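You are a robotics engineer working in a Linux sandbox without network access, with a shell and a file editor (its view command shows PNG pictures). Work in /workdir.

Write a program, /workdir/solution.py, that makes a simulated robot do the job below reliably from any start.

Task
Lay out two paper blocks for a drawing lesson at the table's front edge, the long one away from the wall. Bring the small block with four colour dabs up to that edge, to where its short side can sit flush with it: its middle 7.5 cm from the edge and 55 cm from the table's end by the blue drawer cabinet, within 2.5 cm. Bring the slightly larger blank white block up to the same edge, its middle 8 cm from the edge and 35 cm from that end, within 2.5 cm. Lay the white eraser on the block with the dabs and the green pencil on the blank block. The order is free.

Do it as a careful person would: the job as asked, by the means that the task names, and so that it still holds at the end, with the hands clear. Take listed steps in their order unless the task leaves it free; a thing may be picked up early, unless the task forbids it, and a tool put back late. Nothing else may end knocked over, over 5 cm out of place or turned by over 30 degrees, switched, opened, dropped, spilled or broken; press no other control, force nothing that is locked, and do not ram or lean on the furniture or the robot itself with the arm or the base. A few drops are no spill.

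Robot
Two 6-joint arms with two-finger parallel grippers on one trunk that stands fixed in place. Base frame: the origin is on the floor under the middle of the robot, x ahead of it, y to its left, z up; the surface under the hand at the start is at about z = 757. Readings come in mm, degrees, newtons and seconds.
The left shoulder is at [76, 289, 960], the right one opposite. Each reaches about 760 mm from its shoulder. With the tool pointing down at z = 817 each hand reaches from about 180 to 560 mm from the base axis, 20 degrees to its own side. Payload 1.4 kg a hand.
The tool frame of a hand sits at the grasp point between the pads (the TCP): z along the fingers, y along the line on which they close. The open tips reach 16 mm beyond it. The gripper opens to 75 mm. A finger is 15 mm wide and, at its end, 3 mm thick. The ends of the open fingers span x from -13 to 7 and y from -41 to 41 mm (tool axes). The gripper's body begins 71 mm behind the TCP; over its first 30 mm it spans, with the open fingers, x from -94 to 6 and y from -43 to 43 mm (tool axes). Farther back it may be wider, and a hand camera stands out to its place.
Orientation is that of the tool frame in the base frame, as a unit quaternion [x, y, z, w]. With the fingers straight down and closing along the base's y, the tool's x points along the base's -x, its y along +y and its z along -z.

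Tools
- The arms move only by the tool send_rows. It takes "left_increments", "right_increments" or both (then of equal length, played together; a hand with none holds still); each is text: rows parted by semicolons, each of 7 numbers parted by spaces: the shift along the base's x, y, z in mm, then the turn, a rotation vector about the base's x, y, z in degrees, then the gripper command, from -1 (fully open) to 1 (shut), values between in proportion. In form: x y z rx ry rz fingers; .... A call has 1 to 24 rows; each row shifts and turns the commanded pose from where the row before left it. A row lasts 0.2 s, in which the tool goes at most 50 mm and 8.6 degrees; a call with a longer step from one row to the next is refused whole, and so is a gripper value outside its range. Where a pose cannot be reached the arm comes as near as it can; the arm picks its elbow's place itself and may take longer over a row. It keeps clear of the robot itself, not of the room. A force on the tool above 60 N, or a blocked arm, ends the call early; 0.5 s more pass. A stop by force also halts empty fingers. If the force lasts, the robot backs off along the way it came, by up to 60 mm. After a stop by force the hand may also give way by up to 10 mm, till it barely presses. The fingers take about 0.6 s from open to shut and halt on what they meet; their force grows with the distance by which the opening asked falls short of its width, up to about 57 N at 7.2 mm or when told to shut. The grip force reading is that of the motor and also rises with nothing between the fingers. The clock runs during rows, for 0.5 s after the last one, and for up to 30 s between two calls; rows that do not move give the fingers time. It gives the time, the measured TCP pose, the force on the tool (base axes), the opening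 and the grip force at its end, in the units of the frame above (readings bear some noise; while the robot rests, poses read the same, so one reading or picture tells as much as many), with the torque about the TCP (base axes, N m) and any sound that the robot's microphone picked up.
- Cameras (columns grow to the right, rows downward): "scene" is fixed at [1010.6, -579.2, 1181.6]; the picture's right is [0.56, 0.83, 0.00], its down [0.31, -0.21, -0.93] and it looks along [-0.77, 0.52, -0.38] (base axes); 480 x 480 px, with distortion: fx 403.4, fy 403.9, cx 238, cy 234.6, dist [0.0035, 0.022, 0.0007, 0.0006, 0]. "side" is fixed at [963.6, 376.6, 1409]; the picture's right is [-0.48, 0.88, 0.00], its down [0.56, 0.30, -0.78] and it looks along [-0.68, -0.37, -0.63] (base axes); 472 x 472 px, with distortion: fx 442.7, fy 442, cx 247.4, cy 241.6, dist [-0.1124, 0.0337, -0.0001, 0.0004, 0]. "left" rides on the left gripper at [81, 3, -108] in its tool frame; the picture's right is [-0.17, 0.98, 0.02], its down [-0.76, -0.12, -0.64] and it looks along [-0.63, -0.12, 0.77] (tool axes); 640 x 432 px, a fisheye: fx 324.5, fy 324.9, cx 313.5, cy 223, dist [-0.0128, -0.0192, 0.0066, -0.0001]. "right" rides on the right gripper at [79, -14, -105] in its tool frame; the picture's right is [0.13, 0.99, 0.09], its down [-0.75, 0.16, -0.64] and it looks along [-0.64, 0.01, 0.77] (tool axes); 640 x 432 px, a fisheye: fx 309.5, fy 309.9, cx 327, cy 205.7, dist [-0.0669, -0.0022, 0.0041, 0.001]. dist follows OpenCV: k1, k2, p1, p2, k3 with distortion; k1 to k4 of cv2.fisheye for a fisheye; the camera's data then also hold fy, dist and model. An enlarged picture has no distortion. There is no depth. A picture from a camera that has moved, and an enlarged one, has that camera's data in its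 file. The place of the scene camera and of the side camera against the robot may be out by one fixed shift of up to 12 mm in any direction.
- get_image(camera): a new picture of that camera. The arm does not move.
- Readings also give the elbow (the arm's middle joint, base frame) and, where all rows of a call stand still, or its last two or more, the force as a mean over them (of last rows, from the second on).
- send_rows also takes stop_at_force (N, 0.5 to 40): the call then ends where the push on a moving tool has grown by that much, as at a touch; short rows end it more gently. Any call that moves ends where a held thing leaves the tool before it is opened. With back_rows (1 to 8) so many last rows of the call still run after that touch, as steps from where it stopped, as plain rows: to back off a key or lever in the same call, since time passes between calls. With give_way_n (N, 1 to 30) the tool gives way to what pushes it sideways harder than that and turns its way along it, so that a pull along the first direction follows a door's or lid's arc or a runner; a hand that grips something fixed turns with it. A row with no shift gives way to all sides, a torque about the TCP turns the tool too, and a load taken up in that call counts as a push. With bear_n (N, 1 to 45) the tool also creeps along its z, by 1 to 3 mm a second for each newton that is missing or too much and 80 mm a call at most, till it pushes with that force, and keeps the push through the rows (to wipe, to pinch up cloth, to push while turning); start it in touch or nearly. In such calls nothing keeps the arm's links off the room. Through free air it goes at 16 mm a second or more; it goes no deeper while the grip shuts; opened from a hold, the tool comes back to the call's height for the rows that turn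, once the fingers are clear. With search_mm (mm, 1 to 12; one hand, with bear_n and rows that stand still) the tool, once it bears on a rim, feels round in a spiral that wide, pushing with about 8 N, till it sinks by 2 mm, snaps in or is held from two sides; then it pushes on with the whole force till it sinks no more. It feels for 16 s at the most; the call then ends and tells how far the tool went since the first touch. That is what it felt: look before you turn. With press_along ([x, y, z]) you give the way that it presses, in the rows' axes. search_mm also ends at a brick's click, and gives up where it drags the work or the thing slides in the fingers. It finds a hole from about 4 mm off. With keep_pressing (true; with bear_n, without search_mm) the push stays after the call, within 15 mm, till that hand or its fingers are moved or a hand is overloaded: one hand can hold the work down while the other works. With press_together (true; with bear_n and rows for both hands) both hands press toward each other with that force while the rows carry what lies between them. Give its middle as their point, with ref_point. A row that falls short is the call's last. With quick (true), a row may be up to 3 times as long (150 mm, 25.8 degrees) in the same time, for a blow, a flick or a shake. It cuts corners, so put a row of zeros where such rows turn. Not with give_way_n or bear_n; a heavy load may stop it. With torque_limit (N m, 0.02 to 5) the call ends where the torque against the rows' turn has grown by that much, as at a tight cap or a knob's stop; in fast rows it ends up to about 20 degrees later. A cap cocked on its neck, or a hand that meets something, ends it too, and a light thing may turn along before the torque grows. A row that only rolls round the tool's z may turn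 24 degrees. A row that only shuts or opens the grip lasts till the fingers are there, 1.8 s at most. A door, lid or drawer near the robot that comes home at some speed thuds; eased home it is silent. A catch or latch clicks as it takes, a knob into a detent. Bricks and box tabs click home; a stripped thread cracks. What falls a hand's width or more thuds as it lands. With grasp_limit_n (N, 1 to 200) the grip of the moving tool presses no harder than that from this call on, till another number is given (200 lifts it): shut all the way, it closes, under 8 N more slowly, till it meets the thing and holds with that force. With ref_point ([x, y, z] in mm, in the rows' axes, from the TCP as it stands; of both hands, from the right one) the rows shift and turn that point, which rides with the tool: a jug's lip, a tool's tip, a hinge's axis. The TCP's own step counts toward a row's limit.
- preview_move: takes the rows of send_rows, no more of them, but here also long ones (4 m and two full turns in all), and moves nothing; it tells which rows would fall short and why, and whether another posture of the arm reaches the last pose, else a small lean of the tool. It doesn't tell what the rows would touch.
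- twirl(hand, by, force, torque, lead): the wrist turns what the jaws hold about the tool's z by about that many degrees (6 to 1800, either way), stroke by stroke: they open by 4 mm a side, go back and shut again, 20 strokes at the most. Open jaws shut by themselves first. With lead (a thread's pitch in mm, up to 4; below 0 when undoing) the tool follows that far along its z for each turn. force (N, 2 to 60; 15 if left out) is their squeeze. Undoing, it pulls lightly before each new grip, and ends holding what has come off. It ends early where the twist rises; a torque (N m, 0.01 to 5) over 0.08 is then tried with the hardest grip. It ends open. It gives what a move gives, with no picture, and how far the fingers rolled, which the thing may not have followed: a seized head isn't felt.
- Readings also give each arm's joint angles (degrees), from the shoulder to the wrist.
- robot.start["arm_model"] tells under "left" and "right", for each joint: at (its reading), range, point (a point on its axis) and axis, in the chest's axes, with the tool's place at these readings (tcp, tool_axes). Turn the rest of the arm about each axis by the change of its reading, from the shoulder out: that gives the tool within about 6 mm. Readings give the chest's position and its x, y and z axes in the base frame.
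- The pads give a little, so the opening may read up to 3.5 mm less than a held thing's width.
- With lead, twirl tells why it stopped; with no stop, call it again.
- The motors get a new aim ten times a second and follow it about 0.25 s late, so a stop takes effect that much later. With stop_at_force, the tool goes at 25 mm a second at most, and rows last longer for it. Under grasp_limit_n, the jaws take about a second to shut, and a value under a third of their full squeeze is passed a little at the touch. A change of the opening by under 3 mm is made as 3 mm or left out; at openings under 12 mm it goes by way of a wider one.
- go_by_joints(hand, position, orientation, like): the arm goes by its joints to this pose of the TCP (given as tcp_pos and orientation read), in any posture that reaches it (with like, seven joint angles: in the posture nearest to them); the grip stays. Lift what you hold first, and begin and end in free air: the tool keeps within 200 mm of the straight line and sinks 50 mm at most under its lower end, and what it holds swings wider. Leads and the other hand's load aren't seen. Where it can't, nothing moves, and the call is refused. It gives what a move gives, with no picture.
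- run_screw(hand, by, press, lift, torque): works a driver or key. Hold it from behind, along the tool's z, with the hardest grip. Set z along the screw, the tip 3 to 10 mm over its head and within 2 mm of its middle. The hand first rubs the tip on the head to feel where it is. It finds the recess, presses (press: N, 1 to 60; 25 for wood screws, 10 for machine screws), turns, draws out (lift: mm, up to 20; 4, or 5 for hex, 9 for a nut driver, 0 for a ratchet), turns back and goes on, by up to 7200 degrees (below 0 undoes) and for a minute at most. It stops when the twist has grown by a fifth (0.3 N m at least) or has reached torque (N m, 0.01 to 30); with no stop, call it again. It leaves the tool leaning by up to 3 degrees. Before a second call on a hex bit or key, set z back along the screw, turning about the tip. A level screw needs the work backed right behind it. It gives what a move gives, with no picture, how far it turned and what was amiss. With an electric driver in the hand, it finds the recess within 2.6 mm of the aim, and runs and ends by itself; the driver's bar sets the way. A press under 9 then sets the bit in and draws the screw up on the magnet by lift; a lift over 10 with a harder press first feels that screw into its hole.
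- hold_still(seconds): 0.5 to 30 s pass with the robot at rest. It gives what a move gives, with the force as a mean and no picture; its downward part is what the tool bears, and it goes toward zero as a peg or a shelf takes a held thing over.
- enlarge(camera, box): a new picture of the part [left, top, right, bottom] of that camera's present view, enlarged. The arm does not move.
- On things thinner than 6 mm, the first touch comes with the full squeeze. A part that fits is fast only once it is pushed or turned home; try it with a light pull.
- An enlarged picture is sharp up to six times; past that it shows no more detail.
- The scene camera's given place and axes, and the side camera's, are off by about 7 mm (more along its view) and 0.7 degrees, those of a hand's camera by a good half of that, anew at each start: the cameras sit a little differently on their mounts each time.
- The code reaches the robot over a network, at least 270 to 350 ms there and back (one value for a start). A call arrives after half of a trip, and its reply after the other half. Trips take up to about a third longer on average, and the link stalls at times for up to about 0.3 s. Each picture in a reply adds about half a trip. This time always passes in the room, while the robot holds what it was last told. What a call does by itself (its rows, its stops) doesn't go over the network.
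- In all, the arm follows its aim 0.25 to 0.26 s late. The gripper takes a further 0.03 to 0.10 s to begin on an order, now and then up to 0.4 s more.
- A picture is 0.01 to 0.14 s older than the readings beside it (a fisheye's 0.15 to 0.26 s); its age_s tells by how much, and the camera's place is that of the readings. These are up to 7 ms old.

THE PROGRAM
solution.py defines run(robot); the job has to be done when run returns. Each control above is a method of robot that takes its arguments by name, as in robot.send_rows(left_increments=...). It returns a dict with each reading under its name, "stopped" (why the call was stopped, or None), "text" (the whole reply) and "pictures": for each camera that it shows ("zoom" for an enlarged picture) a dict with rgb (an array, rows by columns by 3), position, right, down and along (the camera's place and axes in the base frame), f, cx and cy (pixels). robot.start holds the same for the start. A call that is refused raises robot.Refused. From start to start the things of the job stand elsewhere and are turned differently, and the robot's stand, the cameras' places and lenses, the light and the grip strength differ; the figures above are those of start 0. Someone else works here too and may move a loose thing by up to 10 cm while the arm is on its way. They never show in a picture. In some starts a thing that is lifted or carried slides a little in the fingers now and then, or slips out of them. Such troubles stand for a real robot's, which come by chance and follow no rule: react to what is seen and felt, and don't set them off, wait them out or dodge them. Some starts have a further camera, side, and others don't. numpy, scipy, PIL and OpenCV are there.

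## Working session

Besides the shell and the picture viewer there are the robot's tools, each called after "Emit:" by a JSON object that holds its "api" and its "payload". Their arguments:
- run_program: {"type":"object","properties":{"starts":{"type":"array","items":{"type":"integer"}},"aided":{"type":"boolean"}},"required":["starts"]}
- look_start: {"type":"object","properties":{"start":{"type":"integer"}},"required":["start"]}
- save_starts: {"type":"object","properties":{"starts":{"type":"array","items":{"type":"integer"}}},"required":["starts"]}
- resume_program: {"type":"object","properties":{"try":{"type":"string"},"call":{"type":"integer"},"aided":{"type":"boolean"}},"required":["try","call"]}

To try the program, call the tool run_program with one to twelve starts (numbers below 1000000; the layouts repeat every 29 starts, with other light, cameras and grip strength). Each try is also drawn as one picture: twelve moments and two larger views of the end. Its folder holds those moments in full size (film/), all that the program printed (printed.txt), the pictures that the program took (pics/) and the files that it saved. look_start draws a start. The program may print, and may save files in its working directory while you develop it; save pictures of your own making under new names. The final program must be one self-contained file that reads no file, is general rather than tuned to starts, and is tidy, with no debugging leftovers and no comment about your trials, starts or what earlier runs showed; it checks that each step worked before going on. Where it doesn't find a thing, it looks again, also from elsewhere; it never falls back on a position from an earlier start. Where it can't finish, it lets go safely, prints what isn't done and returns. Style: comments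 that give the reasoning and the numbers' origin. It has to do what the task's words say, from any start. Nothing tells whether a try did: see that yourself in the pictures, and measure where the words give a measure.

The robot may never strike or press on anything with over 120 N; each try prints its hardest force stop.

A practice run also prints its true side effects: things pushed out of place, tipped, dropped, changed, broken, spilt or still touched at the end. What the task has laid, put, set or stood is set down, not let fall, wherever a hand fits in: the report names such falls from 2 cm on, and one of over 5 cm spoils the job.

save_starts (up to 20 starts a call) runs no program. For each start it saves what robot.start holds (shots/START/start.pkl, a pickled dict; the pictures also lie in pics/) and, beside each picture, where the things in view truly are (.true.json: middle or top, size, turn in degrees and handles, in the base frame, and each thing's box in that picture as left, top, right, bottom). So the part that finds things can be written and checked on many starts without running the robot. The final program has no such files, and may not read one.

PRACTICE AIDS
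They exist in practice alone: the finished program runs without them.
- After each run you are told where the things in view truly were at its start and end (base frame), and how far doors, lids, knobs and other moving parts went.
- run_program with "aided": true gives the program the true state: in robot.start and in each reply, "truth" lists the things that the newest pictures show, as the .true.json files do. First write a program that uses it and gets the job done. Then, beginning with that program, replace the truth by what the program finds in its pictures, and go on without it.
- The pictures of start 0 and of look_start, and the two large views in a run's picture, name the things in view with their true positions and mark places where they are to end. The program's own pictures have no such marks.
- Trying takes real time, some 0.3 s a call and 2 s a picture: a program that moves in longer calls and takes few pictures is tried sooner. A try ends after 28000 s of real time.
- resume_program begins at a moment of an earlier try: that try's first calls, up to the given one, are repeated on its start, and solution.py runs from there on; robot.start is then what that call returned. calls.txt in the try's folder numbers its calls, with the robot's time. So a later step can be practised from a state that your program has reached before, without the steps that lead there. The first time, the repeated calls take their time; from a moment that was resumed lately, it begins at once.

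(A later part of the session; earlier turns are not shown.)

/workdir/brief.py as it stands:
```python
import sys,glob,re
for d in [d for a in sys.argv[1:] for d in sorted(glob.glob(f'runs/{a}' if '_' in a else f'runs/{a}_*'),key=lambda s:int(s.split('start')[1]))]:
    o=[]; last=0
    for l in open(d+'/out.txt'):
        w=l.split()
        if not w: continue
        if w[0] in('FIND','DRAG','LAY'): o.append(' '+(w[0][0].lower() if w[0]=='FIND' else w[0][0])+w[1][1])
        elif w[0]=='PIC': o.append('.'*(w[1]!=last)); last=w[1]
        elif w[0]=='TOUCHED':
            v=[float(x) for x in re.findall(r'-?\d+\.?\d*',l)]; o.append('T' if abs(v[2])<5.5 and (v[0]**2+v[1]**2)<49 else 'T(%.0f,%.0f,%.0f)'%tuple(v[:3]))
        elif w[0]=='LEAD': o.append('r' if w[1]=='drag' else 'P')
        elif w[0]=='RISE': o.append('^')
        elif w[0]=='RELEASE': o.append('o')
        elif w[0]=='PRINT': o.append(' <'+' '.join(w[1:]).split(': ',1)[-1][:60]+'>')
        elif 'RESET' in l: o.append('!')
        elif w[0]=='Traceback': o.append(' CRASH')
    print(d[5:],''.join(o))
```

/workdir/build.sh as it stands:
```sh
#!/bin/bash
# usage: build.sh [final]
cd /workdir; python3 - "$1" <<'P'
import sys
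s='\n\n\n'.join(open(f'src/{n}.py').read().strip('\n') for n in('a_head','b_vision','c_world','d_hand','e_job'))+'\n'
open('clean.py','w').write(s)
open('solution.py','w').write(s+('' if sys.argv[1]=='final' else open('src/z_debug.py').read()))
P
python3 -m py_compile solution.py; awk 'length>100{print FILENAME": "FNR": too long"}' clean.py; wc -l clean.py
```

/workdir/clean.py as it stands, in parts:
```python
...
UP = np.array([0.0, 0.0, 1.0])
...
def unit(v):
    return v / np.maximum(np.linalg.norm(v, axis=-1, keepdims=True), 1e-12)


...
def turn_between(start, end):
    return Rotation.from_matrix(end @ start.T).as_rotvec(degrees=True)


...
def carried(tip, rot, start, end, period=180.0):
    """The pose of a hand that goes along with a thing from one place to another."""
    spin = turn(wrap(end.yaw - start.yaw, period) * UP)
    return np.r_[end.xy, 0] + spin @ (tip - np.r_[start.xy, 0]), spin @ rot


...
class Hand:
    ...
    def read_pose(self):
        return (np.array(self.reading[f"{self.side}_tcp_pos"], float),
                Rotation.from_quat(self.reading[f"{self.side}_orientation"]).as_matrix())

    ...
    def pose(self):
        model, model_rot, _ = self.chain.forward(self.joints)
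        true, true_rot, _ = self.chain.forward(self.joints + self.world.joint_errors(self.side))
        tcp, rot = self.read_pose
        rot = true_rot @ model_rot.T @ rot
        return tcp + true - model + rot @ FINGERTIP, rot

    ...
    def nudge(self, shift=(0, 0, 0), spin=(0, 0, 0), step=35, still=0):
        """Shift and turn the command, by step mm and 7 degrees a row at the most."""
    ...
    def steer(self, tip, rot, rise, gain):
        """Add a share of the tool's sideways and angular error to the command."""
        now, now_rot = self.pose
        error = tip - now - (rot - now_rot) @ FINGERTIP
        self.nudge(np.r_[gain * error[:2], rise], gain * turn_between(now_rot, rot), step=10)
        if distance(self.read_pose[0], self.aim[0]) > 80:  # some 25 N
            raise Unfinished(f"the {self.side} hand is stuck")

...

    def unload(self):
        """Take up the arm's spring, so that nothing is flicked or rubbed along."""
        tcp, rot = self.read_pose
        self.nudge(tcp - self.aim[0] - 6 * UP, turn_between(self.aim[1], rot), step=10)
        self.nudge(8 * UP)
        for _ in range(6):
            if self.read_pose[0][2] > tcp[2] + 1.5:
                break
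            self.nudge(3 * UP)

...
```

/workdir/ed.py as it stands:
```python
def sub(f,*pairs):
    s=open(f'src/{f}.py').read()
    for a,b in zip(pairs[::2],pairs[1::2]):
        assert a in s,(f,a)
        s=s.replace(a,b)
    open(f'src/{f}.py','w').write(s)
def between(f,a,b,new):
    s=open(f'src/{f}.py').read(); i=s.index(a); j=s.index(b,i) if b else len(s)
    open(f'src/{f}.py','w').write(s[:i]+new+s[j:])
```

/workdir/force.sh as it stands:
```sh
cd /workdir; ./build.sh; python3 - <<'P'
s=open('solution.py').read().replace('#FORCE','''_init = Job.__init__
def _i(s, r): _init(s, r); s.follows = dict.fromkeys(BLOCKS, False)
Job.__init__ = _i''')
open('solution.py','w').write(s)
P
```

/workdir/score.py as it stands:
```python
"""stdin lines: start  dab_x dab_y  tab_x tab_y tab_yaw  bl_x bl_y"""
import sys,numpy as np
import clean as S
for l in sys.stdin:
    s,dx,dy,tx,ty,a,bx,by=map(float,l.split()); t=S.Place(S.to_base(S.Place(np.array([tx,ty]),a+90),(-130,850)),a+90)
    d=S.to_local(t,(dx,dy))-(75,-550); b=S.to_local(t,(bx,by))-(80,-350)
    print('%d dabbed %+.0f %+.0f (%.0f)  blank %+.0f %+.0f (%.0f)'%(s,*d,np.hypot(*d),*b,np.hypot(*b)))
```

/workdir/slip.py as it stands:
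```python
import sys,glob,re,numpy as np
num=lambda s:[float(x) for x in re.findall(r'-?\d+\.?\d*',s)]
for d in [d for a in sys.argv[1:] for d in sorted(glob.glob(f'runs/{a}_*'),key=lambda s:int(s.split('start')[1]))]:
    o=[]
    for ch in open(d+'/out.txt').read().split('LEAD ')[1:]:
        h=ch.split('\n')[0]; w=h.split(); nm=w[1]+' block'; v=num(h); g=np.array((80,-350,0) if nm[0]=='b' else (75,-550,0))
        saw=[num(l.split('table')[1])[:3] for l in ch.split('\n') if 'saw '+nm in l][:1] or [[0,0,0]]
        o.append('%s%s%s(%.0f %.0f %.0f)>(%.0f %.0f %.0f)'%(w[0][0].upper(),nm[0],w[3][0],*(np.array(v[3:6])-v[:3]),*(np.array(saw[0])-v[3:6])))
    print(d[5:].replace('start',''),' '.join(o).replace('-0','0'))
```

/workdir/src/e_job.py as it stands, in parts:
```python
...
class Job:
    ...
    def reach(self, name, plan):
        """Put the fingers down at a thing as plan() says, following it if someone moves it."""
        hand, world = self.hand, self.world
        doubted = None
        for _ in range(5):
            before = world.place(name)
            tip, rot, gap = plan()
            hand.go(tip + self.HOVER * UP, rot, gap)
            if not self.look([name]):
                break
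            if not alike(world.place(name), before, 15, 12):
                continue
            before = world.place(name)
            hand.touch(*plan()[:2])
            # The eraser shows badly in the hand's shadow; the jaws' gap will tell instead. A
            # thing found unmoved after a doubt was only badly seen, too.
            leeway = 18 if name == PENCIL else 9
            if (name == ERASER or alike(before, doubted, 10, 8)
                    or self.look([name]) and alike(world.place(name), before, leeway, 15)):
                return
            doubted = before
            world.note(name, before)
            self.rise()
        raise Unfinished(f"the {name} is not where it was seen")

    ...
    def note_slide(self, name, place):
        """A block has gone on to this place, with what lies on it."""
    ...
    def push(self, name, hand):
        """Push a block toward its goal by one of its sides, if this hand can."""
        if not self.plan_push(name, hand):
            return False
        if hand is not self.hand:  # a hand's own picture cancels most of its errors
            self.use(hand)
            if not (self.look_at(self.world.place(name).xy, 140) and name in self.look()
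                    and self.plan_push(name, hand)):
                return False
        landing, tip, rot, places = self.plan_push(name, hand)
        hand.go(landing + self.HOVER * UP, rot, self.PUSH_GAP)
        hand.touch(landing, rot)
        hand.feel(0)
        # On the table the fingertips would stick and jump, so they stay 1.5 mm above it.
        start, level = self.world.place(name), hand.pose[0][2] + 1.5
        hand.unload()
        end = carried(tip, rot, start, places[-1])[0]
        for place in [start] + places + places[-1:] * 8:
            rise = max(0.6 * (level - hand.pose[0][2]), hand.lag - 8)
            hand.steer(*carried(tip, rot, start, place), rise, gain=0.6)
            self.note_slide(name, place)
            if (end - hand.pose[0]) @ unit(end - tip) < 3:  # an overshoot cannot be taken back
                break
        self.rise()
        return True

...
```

```bash
cd /workdir && python3 score.py <<'E'
13 354 -115 379 -419 -96 374 86
15 372 -33 402 -342 -95 399 162
20 305 -93 354 -395 -91 312 108
6 345 -90 400 -393 -91 352 108
38 394 -2 438 -312 -91 405 186
40 327 -72 385 -369 -89 329 127
41 319 23 395 -272 -86 315 224
42 356 -118 379 -419 -96 384 79
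43 381 -17 436 -314 -89 386 182
44 378 -45 402 -342 -95 403 164
45 371 -36 408 -340 -93 391 165
46 383 -4 446 -300 -88 383 192
E
python3 brief.py 013; python3 slip.py 013; ls runs/013_start13
```

```text
13 dabbed -2 -0 (2)  blank -8 +2 (8)
15 dabbed -2 +5 (6)  blank +3 +2 (4)
20 dabbed +1 +1 (1)  blank -1 +2 (2)
6 dabbed -5 +2 (6)  blank -7 +0 (7)
38 dabbed +6 +9 (11)  blank +8 -3 (9)
40 dabbed +2 -2 (3)  blank +3 -3 (4)
41 dabbed -0 -0 (0)  blank +5 +0 (5)
42 dabbed +1 -3 (3)  blank +3 -4 (5)
43 dabbed +5 -2 (6)  blank +9 -3 (9)
44 dabbed +5 -6 (8)  blank +7 +4 (8)
45 dabbed +2 +2 (3)  blank +7 +3 (7)
46 dabbed +2 -2 (3)  blank +4 -6 (7)
013_start6 ..... fb. Db.T.r^ fb. fb. Db.T.r^ fb. fb.TP^ fb.TP^ fb. fd. Dd.T.r^ fd. fd. Dd.T.r^ fd. fd.TP^ fd. fe. Le.TTo fe. fp. Lp.T.To fp. fb. fd. fe. fp.
013_start13 ..... fb. Db.T.r^ fb. fb.TP^ fb.TP^ fb.TP^ fb.TP^ fb.T(1,0,6)P^ fb.TP^ fb. fd. Dd.T.r^ fd. fd.TP^ fd.TP^ fd. fe. Le.TTo fe. fp. Lp.T.To fp. fb. fd. fe. fp.
013_start15 ..... fb. Db.T.r^ fb. fb. Db.T.r^ fb. fb. fd. Dd.T.r^ fd. fd. Dd.T.r^ fd. fd.TP^ fd. fe. Le.TT(2,2,6)o fe. fp. Lp.T.To fp. fb. fd. fe. fp.
013_start20 ..... fb. Db.T.^..T.r^ fb. fb.TP^ fb. fd. Dd.T.r^ fd. fd.TP^ fd.TP^ fd. fe. Le.TTo fe. fp. Lp.T.To fp. fb. fd. fe. fp.
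013_start38 ..... fb. Db.T.^..T.r^ fb. fb. Db.T.r^ fb. fb. fd. Dd.T.r^ fd. fd. Dd.T.r^ fd. fd.TP^ fd. fe. Le.TTo fe. fp. Lp.T.To fp. fb. fd. fe. fp.
013_start40 ..... fb. Db.T.r^ fb. fb.TP^ fb.TP^ fb. fd. Dd.T.r^ fd. fd.TP^ fd.TP^ fd. fe. Le.TTo fe. fp. Lp.T.To fp. fb. fd. fe. fp.
013_start41 ..... fb. Db.T(2,-1,-7).^. <the blank block is not where it was seen> fb. Db.T.r^ fb. fb. Db.T.r^ fb. fb. fd. Dd.T.r^ fd. fd. Dd.T.r^ fd. fd. fe. Le.TT(1,2,6)o fe. fp. Lp.T.To fp. fb. fd. fe. fp.
013_start42 ..... fe.... fb. Db.T.r^ fb. fb. Db.T.r^ fb. fb. fd. Dd.T.r^ fd. fd. Dd.T.r^ fd. fd. fe. Le.TTo fe. fp. Lp.T.To fp. fb. fd. fe. fp.
013_start43 ..... fb. Db.T.r^ fb. fb. Db.T.r^ fb. fb. fd. Dd.T.r^ fd. fd. Dd.T.r^ fd. fd. fe. Le.TTo fe. fp. Lp.T.To fp. fb. fd. fe. fp.
013_start44 ..... fb. Db.T.r^ fb. fb.TP^ fb. fd. Dd.T.r^ fd. fd.T(2,0,6)P^ fd.TP^ fd.TP^ fd. fe. Le.TTo fe. fp. Lp.T.To fp. fb. fd. fe. fp.
013_start45 ..... fb. Db.T(1,1,-6).r^ fb. fb. Db.T.r^ fb. fb. fd. Dd.T.r^ fd. fd. Dd.T.r^ fd. fd. fe. Le.TTo fe. fp. Lp.T.To fp. fb. fd. fe. fp.
013_start46 ..... fe... fb. Db.T.r^ fb. fb. Db.T.r^ fb. fb. fd. Dd.T(2,1,-6).r^ fd. fd. Dd.T.r^ fd. fd. fe. Le.TTo fe. fp. Lp.T.To fp. fb. fd. fe. fp.
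013_6 Dbl(-38 3 3)>(6 -4 -3) Dbl(-120 14 13)>(8 -4 -5) Pbl(-8 0 5)>(-6 -2 -2) Pbl(0 6 2)>(-1 0 -1) Ddr(-45 29 -5)>(5 3 2) Ddr(-107 64 -13)>(7 2 7) Pdr(-6 0 -7)>(-6 0 3)
013_13 Dbl(-47 23 0)>(46 -22 0) Pbl(-104 0 0)>(94 -1 1) Pbl(-94 0 -1)>(82 0 2) Pbl(-82 0 -2)>(23 -5 7) Pbl(0 56 -7)>(2 2 0) Pbl(-25 0 0)>(26 -1 0) Pbl(-26 0 0)>(-8 0 0) Ddr(-23 42 0)>(22 -43 0) Pdr(0 74 0)>(0 0 -1) Pdr(-39 0 1)>(-3 0 0)
013_15 Dbl(-40 -1 0)>(-1 1 0) Dbl(-78 -4 0)>(0 2 0) Ddr(-38 2 -2)>(4 3 3) Ddr(-103 4 -7)>(22 5 9) Pdr(-22 -1 -9)>(-4 2 3)
013_20 Dbl(3 -24 0)>(-4 11 1) Pbl(0 -11 -1)>(0 1 0) Ddr(-38 37 0)>(23 -22 0) Pdr(-69 0 0)>(-3 1 0) Pdr(0 66 0)>(1 -1 -1)
013_38 Dbl(-35 50 0)>(2 -3 0) Dbl(-30 43 -1)>(-1 -2 0) Ddr(-35 20 2)>(5 2 1) Ddr(-143 77 5)>(12 2 0) Pdr(-11 0 0)>(1 2 0)
013_40 Dbl(-41 8 -2)>(40 -7 2) Pbl(-161 -1 -10)>(-1 0 0) Pbl(0 32 0)>(2 -2 -1) Ddr(-32 21 0)>(31 -21 0) Pdr(-95 0 0)>(0 0 0) Pdr(0 60 0)>(0 -2 0)
013_41 Dbl(-41 -8 1)>(5 2 0) Dbl(-194 -39 5)>(0 0 0) Ddl(-40 -5 -2)>(-1 0 0) Ddl(-105 -11 -4)>(1 -1 0)
013_42 Dbl(-47 23 0)>(3 -3 0) Dbl(-60 31 0)>(2 -3 0) Ddr(-23 41 0)>(1 -2 0) Ddr(-18 32 0)>(-1 -5 -1)
013_43 Dbl(-41 36 0)>(2 -5 0) Dbl(-124 112 -1)>(1 -2 0) Ddr(-41 31 0)>(3 -1 0) Ddr(-83 61 -1)>(3 -2 2)
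013_44 Dbl(-40 -1 0)>(38 2 0) Pbl(-117 0 0)>(4 -1 0) Ddr(-37 2 -2)>(37 -3 2) Pdr(-137 -1 -7)>(86 4 0) Pdr(-86 0 0)>(7 3 0) Pdr(-7 0 0)>(0 1 0)
013_45 Dbl(-49 -17 6)>(4 1 -1) Dbl(-114 -39 14)>(4 2 0) Ddl(-32 -17 0)>(2 -2 0) Ddl(-78 -36 0)>(0 0 0)
013_46 Dbl(-52 47 -2)>(-1 -3 0) Dbl(-101 97 -3)>(1 -4 0) Ddr(-34 38 0)>(0 -4 0) Ddr(-76 89 0)>(1 -4 0)
calls.txt
film
film.png
ops.pkl
out.txt
pics
printed.txt
rec.pkl
solution.py
```

View /workdir/runs/013_start13/film.png

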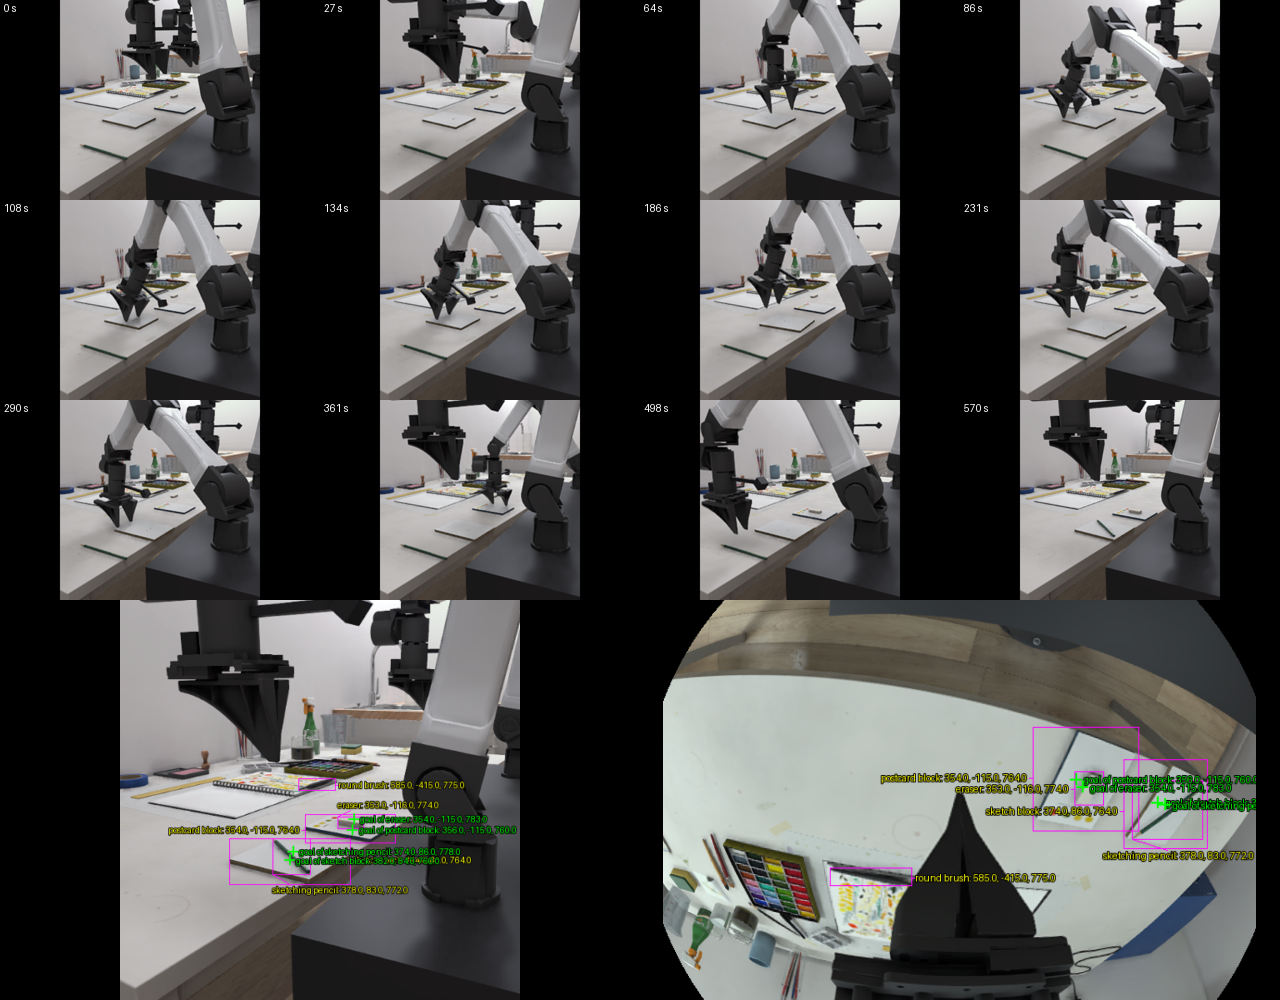

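```bash
cd /workdir && grep -n "TOUCH\|LEAD" runs/013_start13/out.txt | head -30; awk '/LEAD drag blank/{f=1} f{print} /LEAD push/{n++; if(n==2) exit}' runs/013_start13/out.txt | cut -c1-150 | sed -n 1,90p
```

```text
44:TOUCH [[461.9  20.5 767.2] ] call 18
54:  TOUCHED [ 0.8 -1.2  3.5] lean 7
64:  LEAD drag blank block left [(185 -401 -0.1) (138 -378 -0.0)] 6
82:TOUCH [[586.1   7.7 759.5] ] call 45
92:  TOUCHED [ 3.3 -1.5  5. ] lean 30
109:  LEAD push blank block left [(184 -400 0.1) (80 -400 0.0)] 11
123:TOUCH [[575.1   9.7 760.1] ] call 79
128:  TOUCHED [-1.2 -0.7  5. ] lean 27
142:  LEAD push blank block left [(174 -401 1.0) (80 -401 0.0)] 10
156:TOUCH [[563.1  12.9 760.7] ] call 105
166:  TOUCHED [-0.6 -0.1  1.1] lean 24
179:  LEAD push blank block left [(162 -401 1.9) (80 -401 0.0)] 9
193:TOUCH [[405.9 -55.3 760.8] ] call 135
204:  TOUCHED [-0.5 -1.  -0.7] lean 7
215:  LEAD push blank block left [(103 -406 7.0) (103 -350 0.0)] 7
227:TOUCH [[510.1  67.1 761. ] ] call 162
235:  TOUCHED [1.3 0.4 5.9] lean 9
245:  LEAD push blank block left [(105 -348 -0.4) (80 -348 0.0)] 5
258:TOUCH [[510.   66.  761.6] ] call 185
270:  TOUCHED [ 1.3  0.1 -2.5] lean 9
282:  LEAD push blank block left [(106 -349 -0.5) (80 -349 0.0)] 9
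307:TOUCH [[ 367.5 -192.1  769. ] ] call 219
317:  TOUCHED [ 0.9  0.6 -1.9] lean 3
327:  LEAD drag dabbed block right [(115 -623 -0.0) (92 -581 -0.0)] 6
348:TOUCH [[ 384.5 -263.   759.8] ] call 245
358:  TOUCHED [ 1.   0.1 -1.2] lean 3
373:  LEAD push dabbed block right [(114 -624 -0.2) (114 -550 0.0)] 10
389:TOUCH [[ 490.  -133.1  759.5] ] call 277
399:  TOUCHED [1.9 0.6 0.6] lean 3
412:  LEAD push dabbed block right [(114 -551 -0.6) (75 -551 0.0)] 7
  LEAD drag blank block left [(185 -401 -0.1) (138 -378 -0.0)] 6
RISE [] call 35
     l t 59.1 tip [412.5  54.7 767.9] lag [1.4 0.4 6.5] [ 0.1 -0.1  0.3] F [ 2.9 -2.5  1.6] gap 74.8 0.1  
     l t 60.2 tip [412.4  55.3 768.2] lag [ 1.3  1.  -1.2] [ 0.1 -0.   0.3] F [-2.   2.  -0.8] gap 74.8 0.0  
     l t 61.4 tip [410.4  55.8 768.5] lag [-0.6  1.5 -3.8] [0.3 0.3 0.1] F [ 1.9 -2.  -1.7] gap 74.8 0.0  
     l t 62.4 tip [409.3  57.2 769.6] lag [-1.6  2.8 -5.6] [0.6 0.7 0.3] F [-0.6  1.7 -1.6] gap 74.8 0.0  
     l t 63.9 tip [409.2  57.6 817.7] lag [-1.5  3.  -7.5] [0.8 0.8 0.1] F [-1.2  1.  -2.8] gap 74.8 0.0  
FIND [blank block] call 40
     l t 66.2 tip [429.2  52.6 890. ] lag [-1.9 -0.7 -7.6] [0.6 0.7 0.1] F [-0.6  0.  -1.5] gap 0.0 40.8  
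   PIC 41 left edges [0] table (347 436 -6.3) 759.5 dq [ 0.   0.1 -0.2 -2.6 -0.4  2.1]
      saw dabbed block (393 -195 -6.3) table (115 -623 -0.0) 4
      saw blank block (486 19 -6.2) table (184 -400 0.1) 4
FIND [blank block] call 42
     l t 68.8 tip [460.6  33.4 901.9] lag [-1.4 -1.3  5.5] [-0.2 -0.2  0. ] F [-0.4  0.3  1.1] gap 0.0 40.9  
   PIC 43 left edges [0] table (347 436 -6.3) 759.4 dq [ 0.1  0.1 -0.2 -2.5 -0.4  2.2]
      saw dabbed block (393 -195 -6.3) table (115 -623 0.0) 4
      saw blank block (486 19 -6.2) table (184 -400 0.1) 4
     l t 73.1 tip [586.2   5.3 815.3] lag [ 0.1 -2.2  5.7] [-0.3 -0.1 -0.5] F [-2.5  1.7  0.4] gap 66.0 0.1  
TOUCH [[586.1   7.7 759.5] ] call 45
     l t 74.7 tip [587.2   3.8 788.8] lag [ 1.1 -3.6  9.1] [-0.6 -0.4 -0.5] F [-0.4  0.1  2. ] gap 66.0 0.0  
     l t 75.8 tip [585.8   5.3 782.4] lag [ 0.4 -4.4  6.9] [-0.7 -0.1 -0.5] F [ 0.5 -1.   0.7] gap 66.0 0.3  
     l t 77.0 tip [585.9   8.5 776.3] lag [ 0.3 -2.7  4.9] [-0.5 -0.1 -0.4] F [ 8.6 -5.2 -0.3] gap 66.0 0.1  
     l t 78.1 tip [585.9   8.1 774.6] lag [ 0.1 -2.7  7.1] [-0.4 -0.1 -0.3] F [-6.6  4.8  1.3] gap 66.0 0.1  
     l t 79.2 tip [586.7   7.8 772.1] lag [ 0.7 -2.7  8.6] [-0.5 -0.4 -0.3] F [-1.8  0.7  1.7] gap 66.0 0.0  
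     l t 80.2 tip [587.7   7.3 769.3] lag [ 1.7 -3.2  9.7] [-0.5 -0.6 -0.2] F [-0.4  0.5  2.2] gap 66.0 0.0  
     l t 81.3 tip [587.    7.4 764.2] lag [ 1.  -3.1  8.7] [-0.5 -0.3 -0.3] F [-4.1  3.5  2.9] gap 66.0 0.2  
     l t 82.4 tip [587.1   7.4 764.1] lag [ 1.1 -3.1 12.6] [-0.5 -0.3 -0.3] F [-4.   2.3  2. ] gap 66.0 0.3  
     l t 83.6 tip [589.5   6.2 764.5] lag [ 3.4 -4.2 16.8] [-0.7 -0.8 -0.3] F [ 1.7 -2.4  2.7] gap 66.0 0.1  
  TOUCHED [ 3.3 -1.5  5. ] lean 30
     l t 84.9 tip [590.3   4.5 765.2] lag [ 0.9 -1.7  6.7] [-0.  -0.1 -0. ] F [ 9.2 -6.2  2. ] gap 66.0 0.0  
     l t 86.0 tip [590.4   4.9 765.3] lag [ 0.9 -1.3 -1.2] [-0.  -0.1 -0. ] F [ 0.7 -0.2 -0.8] gap 66.0 0.1  
     l t 87.0 tip [590.5   5.2 765.3] lag [ 1.  -1.  -4.2] [ 0.1 -0.1  0.1] F [-4.3  2.3 -0.4] gap 66.0 0.1  
     l t 88.1 tip [590.2   5.5 765.5] lag [ 0.7 -0.7 -7. ] [ 0.1 -0.   0. ] F [-4.6  2.4 -0.6] gap 66.0 0.2  
     l t 89.2 tip [588.    7.9 766.5] lag [-1.3  1.6 -8.7] [0.4 0.7 0.1] F [-9.4  5.2 -0.1] gap 66.0 0.1  
     l t 90.3 tip [580.7   8.8 766. ] lag [-0.9  1.9 -8.8] [ 0.6  0.9 -0. ] F [12.8 -7.8 -1.9] gap 66.0 0.0  
     l t 91.6 tip [575.2  10.  770. ] lag [ 3.6  2.5 -5.1] [0.2 0.2 0.2] F [ 7.9 -4.9 -1.2] gap 66.0 0.0  
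     l t 92.9 tip [566.2   7.6 773.3] lag [ 8.2 -0.4  0.3] [-0.3 -1.2  0.2] F [ 7.8 -4.6 -1.1] gap 66.0 0.1  
     l t 94.2 tip [554.8   9.3 773.1] lag [11.9 -1.5  4.5] [-0.5 -2.   0.3] F [10.6 -5.9  0. ] gap 66.0 0.0  
     l t 95.5 tip [542.8  10.5 772.7] lag [15.  -2.8  7.6] [-1.2 -2.7  0.2] F [ 7.2 -3.8  0.3] gap 66.0 0.0  
     l t 96.7 tip [528.1  12.3 772.5] lag [15.2 -3.6  8.1] [-1.2 -3.   0.4] F [ 8.1 -4.1 -0.6] gap 66.0 0.1  
     l t 98.0 tip [515.   14.7 772.1] lag [15.2 -3.6  7.8] [-1.  -2.9  0.4] F [ 6.9 -3.8  0.8] gap 66.0 0.1  
     l t 99.3 tip [505.  16. 772.] lag [17.2 -3.9  7.9] [-0.9 -3.   0.4] F [ 8.4 -4.8 -0.4] gap 66.0 0.1  
     l t 100.6 tip [492.4  17.8 771.8] lag [17.6 -3.8  7.8] [-0.9 -3.2  0.4] F [ 5.9 -3.3  0.5] gap 66.0 0.0  
     l t 101.8 tip [480.8  19.  771.7] lag [18.2 -3.9  8. ] [-0.8 -3.3  0.4] F [ 6.6 -2.5  1. ] gap 66.0 0.0  
     l t 102.9 tip [474.9  19.4 771.4] lag [17.6 -4.1  7.8] [-0.8 -3.2  0.5] F [ 3.3 -1.9 -0.8] gap 66.0 0.1  
  LEAD push blank block left [(184 -400 0.1) (80 -400 0.0)] 11
RISE [] call 70
     l t 104.2 tip [477.1  20.2 771.5] lag [2.1 0.8 6. ] [-0.2 -0.4  0.2] F [-3.5  3.3  1.2] gap 66.0 0.1  
     l t 105.3 tip [475.4  21.8 772. ] lag [ 0.5  2.3 -1.4] [0.2 0.2 0.3] F [-2.6  1.7 -1. ] gap 66.0 0.1  
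     l t 106.4 tip [475.   21.7 772. ] lag [ 0.1  2.2 -4.3] [0.3 0.2 0.2] F [-1.2  0.9 -1.4] gap 66.0 0.1  
     l t 107.5 tip [473.6  22.8 772.1] lag [-1.2  3.2 -7.1] [0.6 0.7 0.3] F [-1.8  0.3 -2.2] gap 66.0 0.0  
     l t 108.7 tip [472.6  23.3 772.6] lag [-2.1  3.7 -9.4] [0.7 1.  0.2] F [ 0.2  1.2 -1.9] gap 66.0 0.0  
     l t 110.1 tip [474.4  22.1 822.6] lag [-0.3  2.5 -9.5] [0.7 0.9 0.2] F [ 4.1 -2.9 -2.8] gap 66.0 0.0  
FIND [blank block] call 76
     l t 113.2 tip [385.3  32.3 903.1] lag [2.3 2.2 3.6] [-0.1 -0.2  0.8] F [-4.8  4.3 -1.5] gap 0.0 40.6  
   PIC 77 left edges [0] table (347 436 -6.3) 760.1 dq [ 0.2  0.2 -0.1 -2.5 -0.3  2.3]
      saw dabbed block (393 -195 -6.3) table (115 -623 0.0) 4
      saw blank block (475 19 -5.3) table (174 -401 1.0) 4
     l t 118.0 tip [574.5   7.1 808.7] lag [-0.5 -2.4 -1.4] [-0.2  0.4 -0.8] F [ 3.6 -2.2  0. ] gap 65.6 0.1  
TOUCH [[575.1   9.7 760.1] ] call 79
     l t 119.8 tip [573.1   6.9 777.8] lag [-1.7 -2.6 -2.2] [-0.1  0.8 -0.9] F [ 3.9 -2.3  0.3] gap 65.6 0.1  
     l t 120.9 tip [571.5   9.8 766.5] lag [-4.4 -1.5 -9.3] [ 0.2  1.4 -0.6] F [ 7.6 -5.4 -0.9] gap 65.6 0.1  
     l t 122.1 tip [573.3   8.5 766. ] lag [-2.7 -2.7 -6. ] [-0.1  0.9 -0.7] F [ 9.1 -6.1 -0.1] gap 65.6 0.2  
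     l t 123.2 tip [574.    8.9 765.1] lag [-2.1 -2.3 -2.9] [-0.2  0.8 -0.6] F [ 2.6 -1.6 -0.4] gap 65.6 0.0  
  TOUCHED [-1.2 -0.7  5. ] lean 27
     l t 124.3 tip [575.4   7.3 764.9] lag [ 1.4 -1.6  5.6] [-0.1 -0.4 -0. ] F [-11.3   6.6   0.8] gap 65.6 0.0  
     l t 125.3 tip [573.3   8.1 764.8] lag [-0.6 -0.8 -2.3] [ 0.2  0.2 -0.1] F [-10.8   6.5  -0.4] gap 65.6 0.1  
     l t 126.4 tip [573.2   8.2 768.8] lag [-0.7 -0.7 -1.3] [ 0.2  0.2 -0.2] F [ 2.6 -2.  -0.7] gap 65.6 0.0  
     l t 127.5 tip [569.2   9.5 763.4] lag [ 0.8 -0.9 -5.4] [ 0.2  0.7 -0.5] F [ 7.6 -4.9 -1.1] gap 65.6 0.0  
     l t 128.8 tip [563.3  11.5 766.9] lag [ 4.8  0.6 -4.2] [-0.2  0.1  0.3] F [ 5.1 -2.5 -0.1] gap 65.6 0.1  
     l t 130.1 tip [553.8  10.8 771.8] lag [ 8.6 -0.1  0.6] [-0.6 -1.2  0.5] F [11.1 -6.1 -0.5] gap 65.6 0.2  
     l t 131.4 tip [541.9  12.1 770.8] lag [11.5 -0.2  2.8] [-0.5 -1.6  0.5] F [ 6.  -1.8  0.4] gap 65.6 0.0  
     l t 132.6 tip [529.6  12.8 770.6] lag [13.8 -0.7  5.1] [-0.5 -2.   0.3] F [ 6.8 -4.3 -0.1] gap 65.6 0.0  
     l t 133.9 tip [517.5  13.4 770.5] lag [15.7 -1.6  7.2] [-0.8 -3.   0.3] F [-0.3  1.7  1.6] gap 65.6 0.1  
     l t 135.2 tip [505.7  14.5 770.7] lag [17.8 -2.5  8.3] [-0.9 -3.3  0. ] F [ 8.7 -5.8  0.7] gap 65.6 0.0  
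     l t 136.5 tip [492.5  15.9 770.2] lag [18.4 -3.2  7.7] [-0.9 -3.4  0. ] F [ 6.  -3.5  0.5] gap 65.6 0.1  
     l t 137.8 tip [480.   16.9 770.8] lag [19.  -4.2  8.6] [-1.2 -3.3  0.1] F [ 5.8 -4.3 -0.1] gap 65.6 0.1  
     l t 138.9 tip [472.8  18.2 770.3] lag [17.2 -4.4  7.6] [-1.2 -3.2  0.2] F [ 4.9 -3.1  0.6] gap 65.6 0.0  
  LEAD push blank block left [(174 -401 1.0) (80 -401 0.0)] 10
```

```bash
cd /workdir && python3 - <<'P'
from ed import *
between('e_job','        # On the table the fingertips would stick','        self.rise()\n        return True','''        hand.relax(3)
        start, level = self.world.place(name), hand.pose[0][2] + 1.5
        end = carried(tip, rot, start, places[-1])[0]
        for place in [start] + places + places[-1:] * 8:
            # The fingertips only skim the table: pressed on it they would stick and jump, and
            # drawn upward they would climb onto the block.
            rise = np.clip(0.6 * (level - hand.pose[0][2]), hand.lag - 9, hand.lag + 2)
            hand.steer(*carried(tip, rot, start, place), rise, gain=0.6)
            self.note_slide(name, place)
            # Better 3 mm short than beyond, where no finger can stand to push it back.
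            if (end - hand.pose[0]) @ unit(end - tip) < 3 or hand.pose[0][2] > level + 6:
                break
''')
between('d_hand','    def unload(self)','        self.nudge(8 * UP)','''    def relax(self, lag):
        """Take up the arm's spring, but for this lag, so that nothing is flicked or rubbed."""
        tcp, rot = self.read_pose
        self.nudge(tcp - self.aim[0] - lag * UP, turn_between(self.aim[1], rot), step=10)

    def unload(self):
        """Lift the fingertips just off what they press on."""
        level = self.read_pose[0][2] + 1.5
        self.relax(6)
''')
sub('d_hand','self.read_pose[0][2] > tcp[2] + 1.5','self.read_pose[0][2] > level')
P
bash force.sh
```

```text
1262 clean.py
```

Emit:
{"api": "run_program", "payload": {"starts": [13,44,40,20,21,57,0,34]}}

```text
start 13: the program ran to its end; ended at 364 s after 231 calls; force stops 0; side effects: none; picture: runs/014_start13/film.png
truly, at the start (base frame, mm): postcard block middle [388.0, -191.0, 764.0], turned -96.0 degrees; painting table front top [379.0, -419.0, 760.0], turned -96.0 degrees; sketch block middle [481.0, 22.0, 764.0], turned -96.0 degrees; eraser middle [479.0, -390.0, 766.0], turned -94.0 degrees; sketching pencil middle [398.0, 272.0, 764.0], turned -5.0 degrees; round brush middle [585.0, -415.0, 775.0], turned 84.0 degrees
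truly, at the end (base frame, mm): postcard block middle [358.0, -118.0, 764.0], turned -96.0 degrees; painting table front top [379.0, -419.0, 760.0], turned -96.0 degrees; sketch block middle [388.0, 80.0, 764.0], turned -97.0 degrees; eraser middle [357.0, -117.0, 774.0], turned -7.0 degrees; sketching pencil middle [393.0, 75.0, 772.0], turned -40.0 degrees; round brush middle [585.0, -415.0, 775.0], turned 84.0 degrees
truly, parts that move: sketchbook cover turns from 0 (shut) to 180 (open) degrees: 180 at the start, 180 to 180 on the way, 180 at the end; painted page turns from 0 (shut) to 180 (open) degrees: -0 at the start, -0 to -0 on the way, -0 at the end

start 44: the program ran to its end; ended at 392 s after 273 calls; force stops 0; side effects: none; picture: runs/014_start44/film.png
truly, at the start (base frame, mm): postcard block middle [511.0, -60.0, 771.0], turned -89.0 degrees; painting table front top [402.0, -342.0, 768.0], turned -95.0 degrees; sketch block middle [517.0, 154.0, 771.0], turned -95.0 degrees; eraser middle [485.0, -242.0, 773.0], turned -91.0 degrees; sketching pencil middle [556.0, 316.0, 771.0], turned -107.0 degrees; round brush middle [607.0, -335.0, 782.0], turned 85.0 degrees
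truly, at the end (base frame, mm): postcard block middle [380.0, -44.0, 771.0], turned -96.0 degrees; painting table front top [402.0, -342.0, 768.0], turned -95.0 degrees; sketch block middle [398.0, 167.0, 771.0], turned -95.0 degrees; eraser middle [381.0, -50.0, 781.0], turned 175.0 degrees; sketching pencil middle [388.0, 176.0, 779.0], turned 142.0 degrees; round brush middle [607.0, -335.0, 782.0], turned 85.0 degrees
truly, parts that move: sketchbook cover turns from 0 (shut) to 180 (open) degrees: 180 at the start, 180 to 180 on the way, 180 at the end; painted page turns from 0 (shut) to 180 (open) degrees: -0 at the start, -0 to -0 on the way, -0 at the end

start 40: the program ran to its end; ended at 339 s after 235 calls; force stops 0; side effects: none; picture: runs/014_start40/film.png
truly, at the start (base frame, mm): postcard block middle [423.0, -129.0, 762.0], turned -89.0 degrees; painting table front top [385.0, -369.0, 758.0], turned -89.0 degrees; sketch block middle [490.0, 100.0, 762.0], turned -79.0 degrees; eraser middle [457.0, -346.0, 764.0], turned -87.0 degrees; sketching pencil middle [453.0, 337.0, 761.0], turned 100.0 degrees; round brush middle [631.0, -322.0, 772.0], turned 91.0 degrees; sketchbook cover middle [762.0, -85.0, 760.0], turned to 180.0 degrees (shut 0.0, open 180.0); sketchbook middle [769.0, -310.0, 767.0], turned -88.0 degrees; painted page middle [769.0, -314.0, 766.0], turned to -0.0 degrees (shut 0.0, open 180.0)
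truly, at the end (base frame, mm): postcard block middle [326.0, -76.0, 762.0], turned -89.0 degrees; painting table front top [385.0, -369.0, 758.0], turned -89.0 degrees; sketch block middle [330.0, 130.0, 762.0], turned -89.0 degrees; eraser middle [331.0, -77.0, 772.0], turned 1.0 degrees; sketching pencil middle [322.0, 132.0, 769.0], turned 148.0 degrees; round brush middle [631.0, -322.0, 772.0], turned 91.0 degrees
truly, parts that move: sketchbook cover turns from 0 (shut) to 180 (open) degrees: 180 at the start, 180 to 180 on the way, 180 at the end; painted page turns from 0 (shut) to 180 (open) degrees: -0 at the start, -0 to -0 on the way, -0 at the end; craft dryer switch slides from 0 (shut) to 12 (open) mm: 0 at the start, 0 to 0 on the way, 0 at the end

start 20: the program ran to its end; ended at 375 s after 260 calls; force stops 0; side effects: none; picture: runs/014_start20/film.png
truly, at the start (base frame, mm): postcard block middle [389.0, -178.0, 756.0], turned -91.0 degrees; painting table front top [354.0, -395.0, 752.0], turned -91.0 degrees; sketch block middle [399.0, 96.0, 756.0], turned -91.0 degrees; eraser middle [422.0, -360.0, 758.0], turned -113.0 degrees; sketching pencil middle [320.0, 327.0, 755.0], turned 86.0 degrees; round brush middle [566.0, -357.0, 766.0], turned 84.0 degrees; sketchbook cover middle [724.0, -137.0, 753.0], turned to 180.0 degrees (shut 0.0, open 180.0); painted page middle [704.0, -366.0, 760.0], turned to -0.0 degrees (shut 0.0, open 180.0); sketchbook middle [704.0, -362.0, 761.0], turned -95.0 degrees
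truly, at the end (base frame, mm): postcard block middle [304.0, -94.0, 756.0], turned -91.0 degrees; painting table front top [354.0, -395.0, 752.0], turned -91.0 degrees; sketch block middle [314.0, 108.0, 756.0], turned -91.0 degrees; eraser middle [303.0, -97.0, 766.0], turned 179.0 degrees; sketching pencil middle [321.0, 105.0, 763.0], turned -34.0 degrees; round brush middle [566.0, -357.0, 766.0], turned 84.0 degrees
truly, parts that move: sketchbook cover turns from 0 (shut) to 180 (open) degrees: 180 at the start, 180 to 180 on the way, 180 at the end; painted page turns from 0 (shut) to 180 (open) degrees: -0 at the start, -0 to -0 on the way, -0 at the end

start 21: the program ran to its end; ended at 325 s after 224 calls; force stops 0; side effects: none; picture: runs/014_start21/film.png
truly, at the start (base frame, mm): postcard block middle [446.0, -167.0, 767.0], turned -96.0 degrees; painting table front top [391.0, -372.0, 763.0], turned -96.0 degrees; sketch block middle [522.0, 96.0, 767.0], turned -96.0 degrees; eraser middle [411.0, -308.0, 769.0], turned 147.0 degrees; sketching pencil middle [535.0, 332.0, 767.0], turned -168.0 degrees; crimson paint pan middle [591.0, -550.0, 772.0], turned -93.0 degrees; ochre yellow paint pan middle [589.0, -595.0, 772.0], turned -93.0 degrees; forest green paint pan middle [586.0, -639.0, 772.0], turned -93.0 degrees; rose madder paint pan middle [618.0, -551.0, 772.0], turned -93.0 degrees; lemon yellow paint pan middle [616.0, -596.0, 772.0], turned -93.0 degrees; white paint pan middle [584.0, -684.0, 772.0], turned -93.0 degrees; pine green paint pan middle [613.0, -642.0, 772.0], turned -93.0 degrees; carmine paint pan middle [645.0, -554.0, 772.0], turned -93.0 degrees; olive green paint pan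 middle [643.0, -599.0, 772.0], turned -93.0 degrees; blue grey paint pan middle [611.0, -687.0, 772.0], turned -93.0 degrees; black paint pan middle [640.0, -644.0, 772.0], turned -93.0 degrees
truly, at the end (base frame, mm): postcard block middle [367.0, -75.0, 767.0], turned -96.0 degrees; painting table front top [391.0, -372.0, 763.0], turned -96.0 degrees; sketch block middle [398.0, 127.0, 767.0], turned -96.0 degrees; eraser middle [368.0, -81.0, 777.0], turned 175.0 degrees; sketching pencil middle [392.0, 132.0, 775.0], turned 141.0 degrees
truly, parts that move: sketchbook cover turns from 0 (shut) to 180 (open) degrees: 180 at the start, 180 to 180 on the way, 180 at the end; painted page turns from 0 (shut) to 180 (open) degrees: -0 at the start, -0 to -0 on the way, -0 at the end

start 57: the program ran to its end; ended at 383 s after 258 calls; force stops 0; side effects: none; picture: runs/014_start57/film.png
truly, at the start (base frame, mm): postcard block middle [533.0, -91.0, 762.0], turned -101.0 degrees; painting table front top [416.0, -419.0, 758.0], turned -94.0 degrees; sketch block middle [515.0, 53.0, 762.0], turned -94.0 degrees; eraser middle [436.0, -417.0, 764.0], turned 125.0 degrees; sketching pencil middle [453.0, 275.0, 762.0], turned 21.0 degrees; round brush middle [615.0, -368.0, 773.0], turned 86.0 degrees; sketchbook cover middle [768.0, -145.0, 760.0], turned to 180.0 degrees (shut 0.0, open 180.0); sketchbook middle [753.0, -370.0, 768.0], turned -94.0 degrees; painted page middle [753.0, -374.0, 767.0], turned to -0.0 degrees (shut 0.0, open 180.0)
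truly, at the end (base frame, mm): postcard block middle [377.0, -120.0, 762.0], turned -93.0 degrees; painting table front top [416.0, -419.0, 758.0], turned -94.0 degrees; sketch block middle [393.0, 77.0, 762.0], turned -93.0 degrees; eraser middle [379.0, -125.0, 772.0], turned 176.0 degrees; sketching pencil middle [398.0, 73.0, 770.0], turned -36.0 degrees; round brush middle [617.0, -365.0, 773.0], turned 85.0 degrees
truly, parts that move: sketchbook cover turns from 0 (shut) to 180 (open) degrees: 180 at the start, 180 to 180 on the way, 180 at the end; painted page turns from 0 (shut) to 180 (open) degrees: -0 at the start, -0 to -0 on the way, -0 at the end

start 0: the program ran to its end; ended at 421 s after 307 calls; force stops 0; side effects: none; picture: runs/014_start0/film.png
truly, at the start (base frame, mm): postcard block middle [423.0, -257.0, 761.0], turned -109.0 degrees; painting table front top [387.0, -388.0, 757.0], turned -91.0 degrees; sketch block middle [491.0, 55.0, 761.0], turned -86.0 degrees; eraser middle [323.0, -367.0, 763.0], turned -141.0 degrees; sketching pencil middle [472.0, 307.0, 760.0], turned -88.0 degrees; forest green paint pan middle [592.0, -576.0, 765.0], turned -109.0 degrees; white paint pan middle [578.0, -618.0, 765.0], turned -109.0 degrees; ochre yellow paint pan middle [606.0, -534.0, 765.0], turned -109.0 degrees; crimson paint pan middle [621.0, -491.0, 765.0], turned -109.0 degrees; round brush middle [599.0, -312.0, 771.0], turned 83.0 degrees; pine green paint pan middle [618.0, -586.0, 765.0], turned -109.0 degrees; blue grey paint pan middle [603.0, -629.0, 765.0], turned -109.0 degrees; lemon yellow paint pan middle [632.0, -542.0, 765.0], turned -109.0 degrees
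truly, at the end (base frame, mm): postcard block middle [326.0, -88.0, 761.0], turned -91.0 degrees; painting table front top [387.0, -388.0, 757.0], turned -91.0 degrees; sketch block middle [343.0, 116.0, 761.0], turned -91.0 degrees; eraser middle [325.0, -96.0, 771.0], turned 179.0 degrees; sketching pencil middle [336.0, 121.0, 768.0], turned 146.0 degrees; round brush middle [599.0, -312.0, 771.0], turned 83.0 degrees
truly, parts that move: sketchbook cover turns from 0 (shut) to 180 (open) degrees: 180 at the start, 180 to 180 on the way, 180 at the end; painted page turns from 0 (shut) to 180 (open) degrees: -0 at the start, -0 to -0 on the way, -0 at the end

start 34: the program ran to its end; ended at 358 s after 253 calls; force stops 0; side effects: none; picture: runs/014_start34/film.png
truly, at the start (base frame, mm): postcard block middle [483.0, -69.0, 769.0], turned -95.0 degrees; painting table front top [407.0, -342.0, 765.0], turned -95.0 degrees; sketch block middle [584.0, 194.0, 769.0], turned -109.0 degrees; eraser middle [404.0, -337.0, 771.0], turned -157.0 degrees; sketching pencil middle [588.0, 366.0, 768.0], turned -95.0 degrees; crimson paint pan middle [623.0, -552.0, 773.0], turned -91.0 degrees; ochre yellow paint pan middle [622.0, -597.0, 773.0], turned -91.0 degrees; round brush middle [598.0, -323.0, 780.0], turned 87.0 degrees; rose madder paint pan middle [650.0, -552.0, 773.0], turned -91.0 degrees; forest green paint pan middle [621.0, -642.0, 773.0], turned -91.0 degrees; lemon yellow paint pan middle [649.0, -597.0, 773.0], turned -91.0 degrees; white paint pan middle [621.0, -686.0, 773.0], turned -91.0 degrees; pine green paint pan middle [649.0, -644.0, 773.0], turned -91.0 degrees; carmine paint pan middle [678.0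, -554.0, 773.0], turned -91.0 degrees; olive green paint pan middle [677.0, -599.0, 773.0], turned -91.0 degrees; blue grey paint pan middle [648.0, -689.0, 773.0], turned -91.0 degrees
truly, at the end (base frame, mm): postcard block middle [376.0, -43.0, 769.0], turned -95.0 degrees; painting table front top [407.0, -342.0, 765.0], turned -95.0 degrees; sketch block middle [396.0, 158.0, 769.0], turned -95.0 degrees; eraser middle [380.0, -51.0, 779.0], turned 175.0 degrees; sketching pencil middle [388.0, 162.0, 776.0], turned 142.0 degrees; round brush middle [598.0, -323.0, 780.0], turned 87.0 degrees
truly, parts that move: sketchbook cover turns from 0 (shut) to 180 (open) degrees: 180 at the start, 180 to 180 on the way, 180 at the end; painted page turns from 0 (shut) to 180 (open) degrees: -0 at the start, -0 to -0 on the way, -0 at the end
pencil: the pencil is not in the jaws
```

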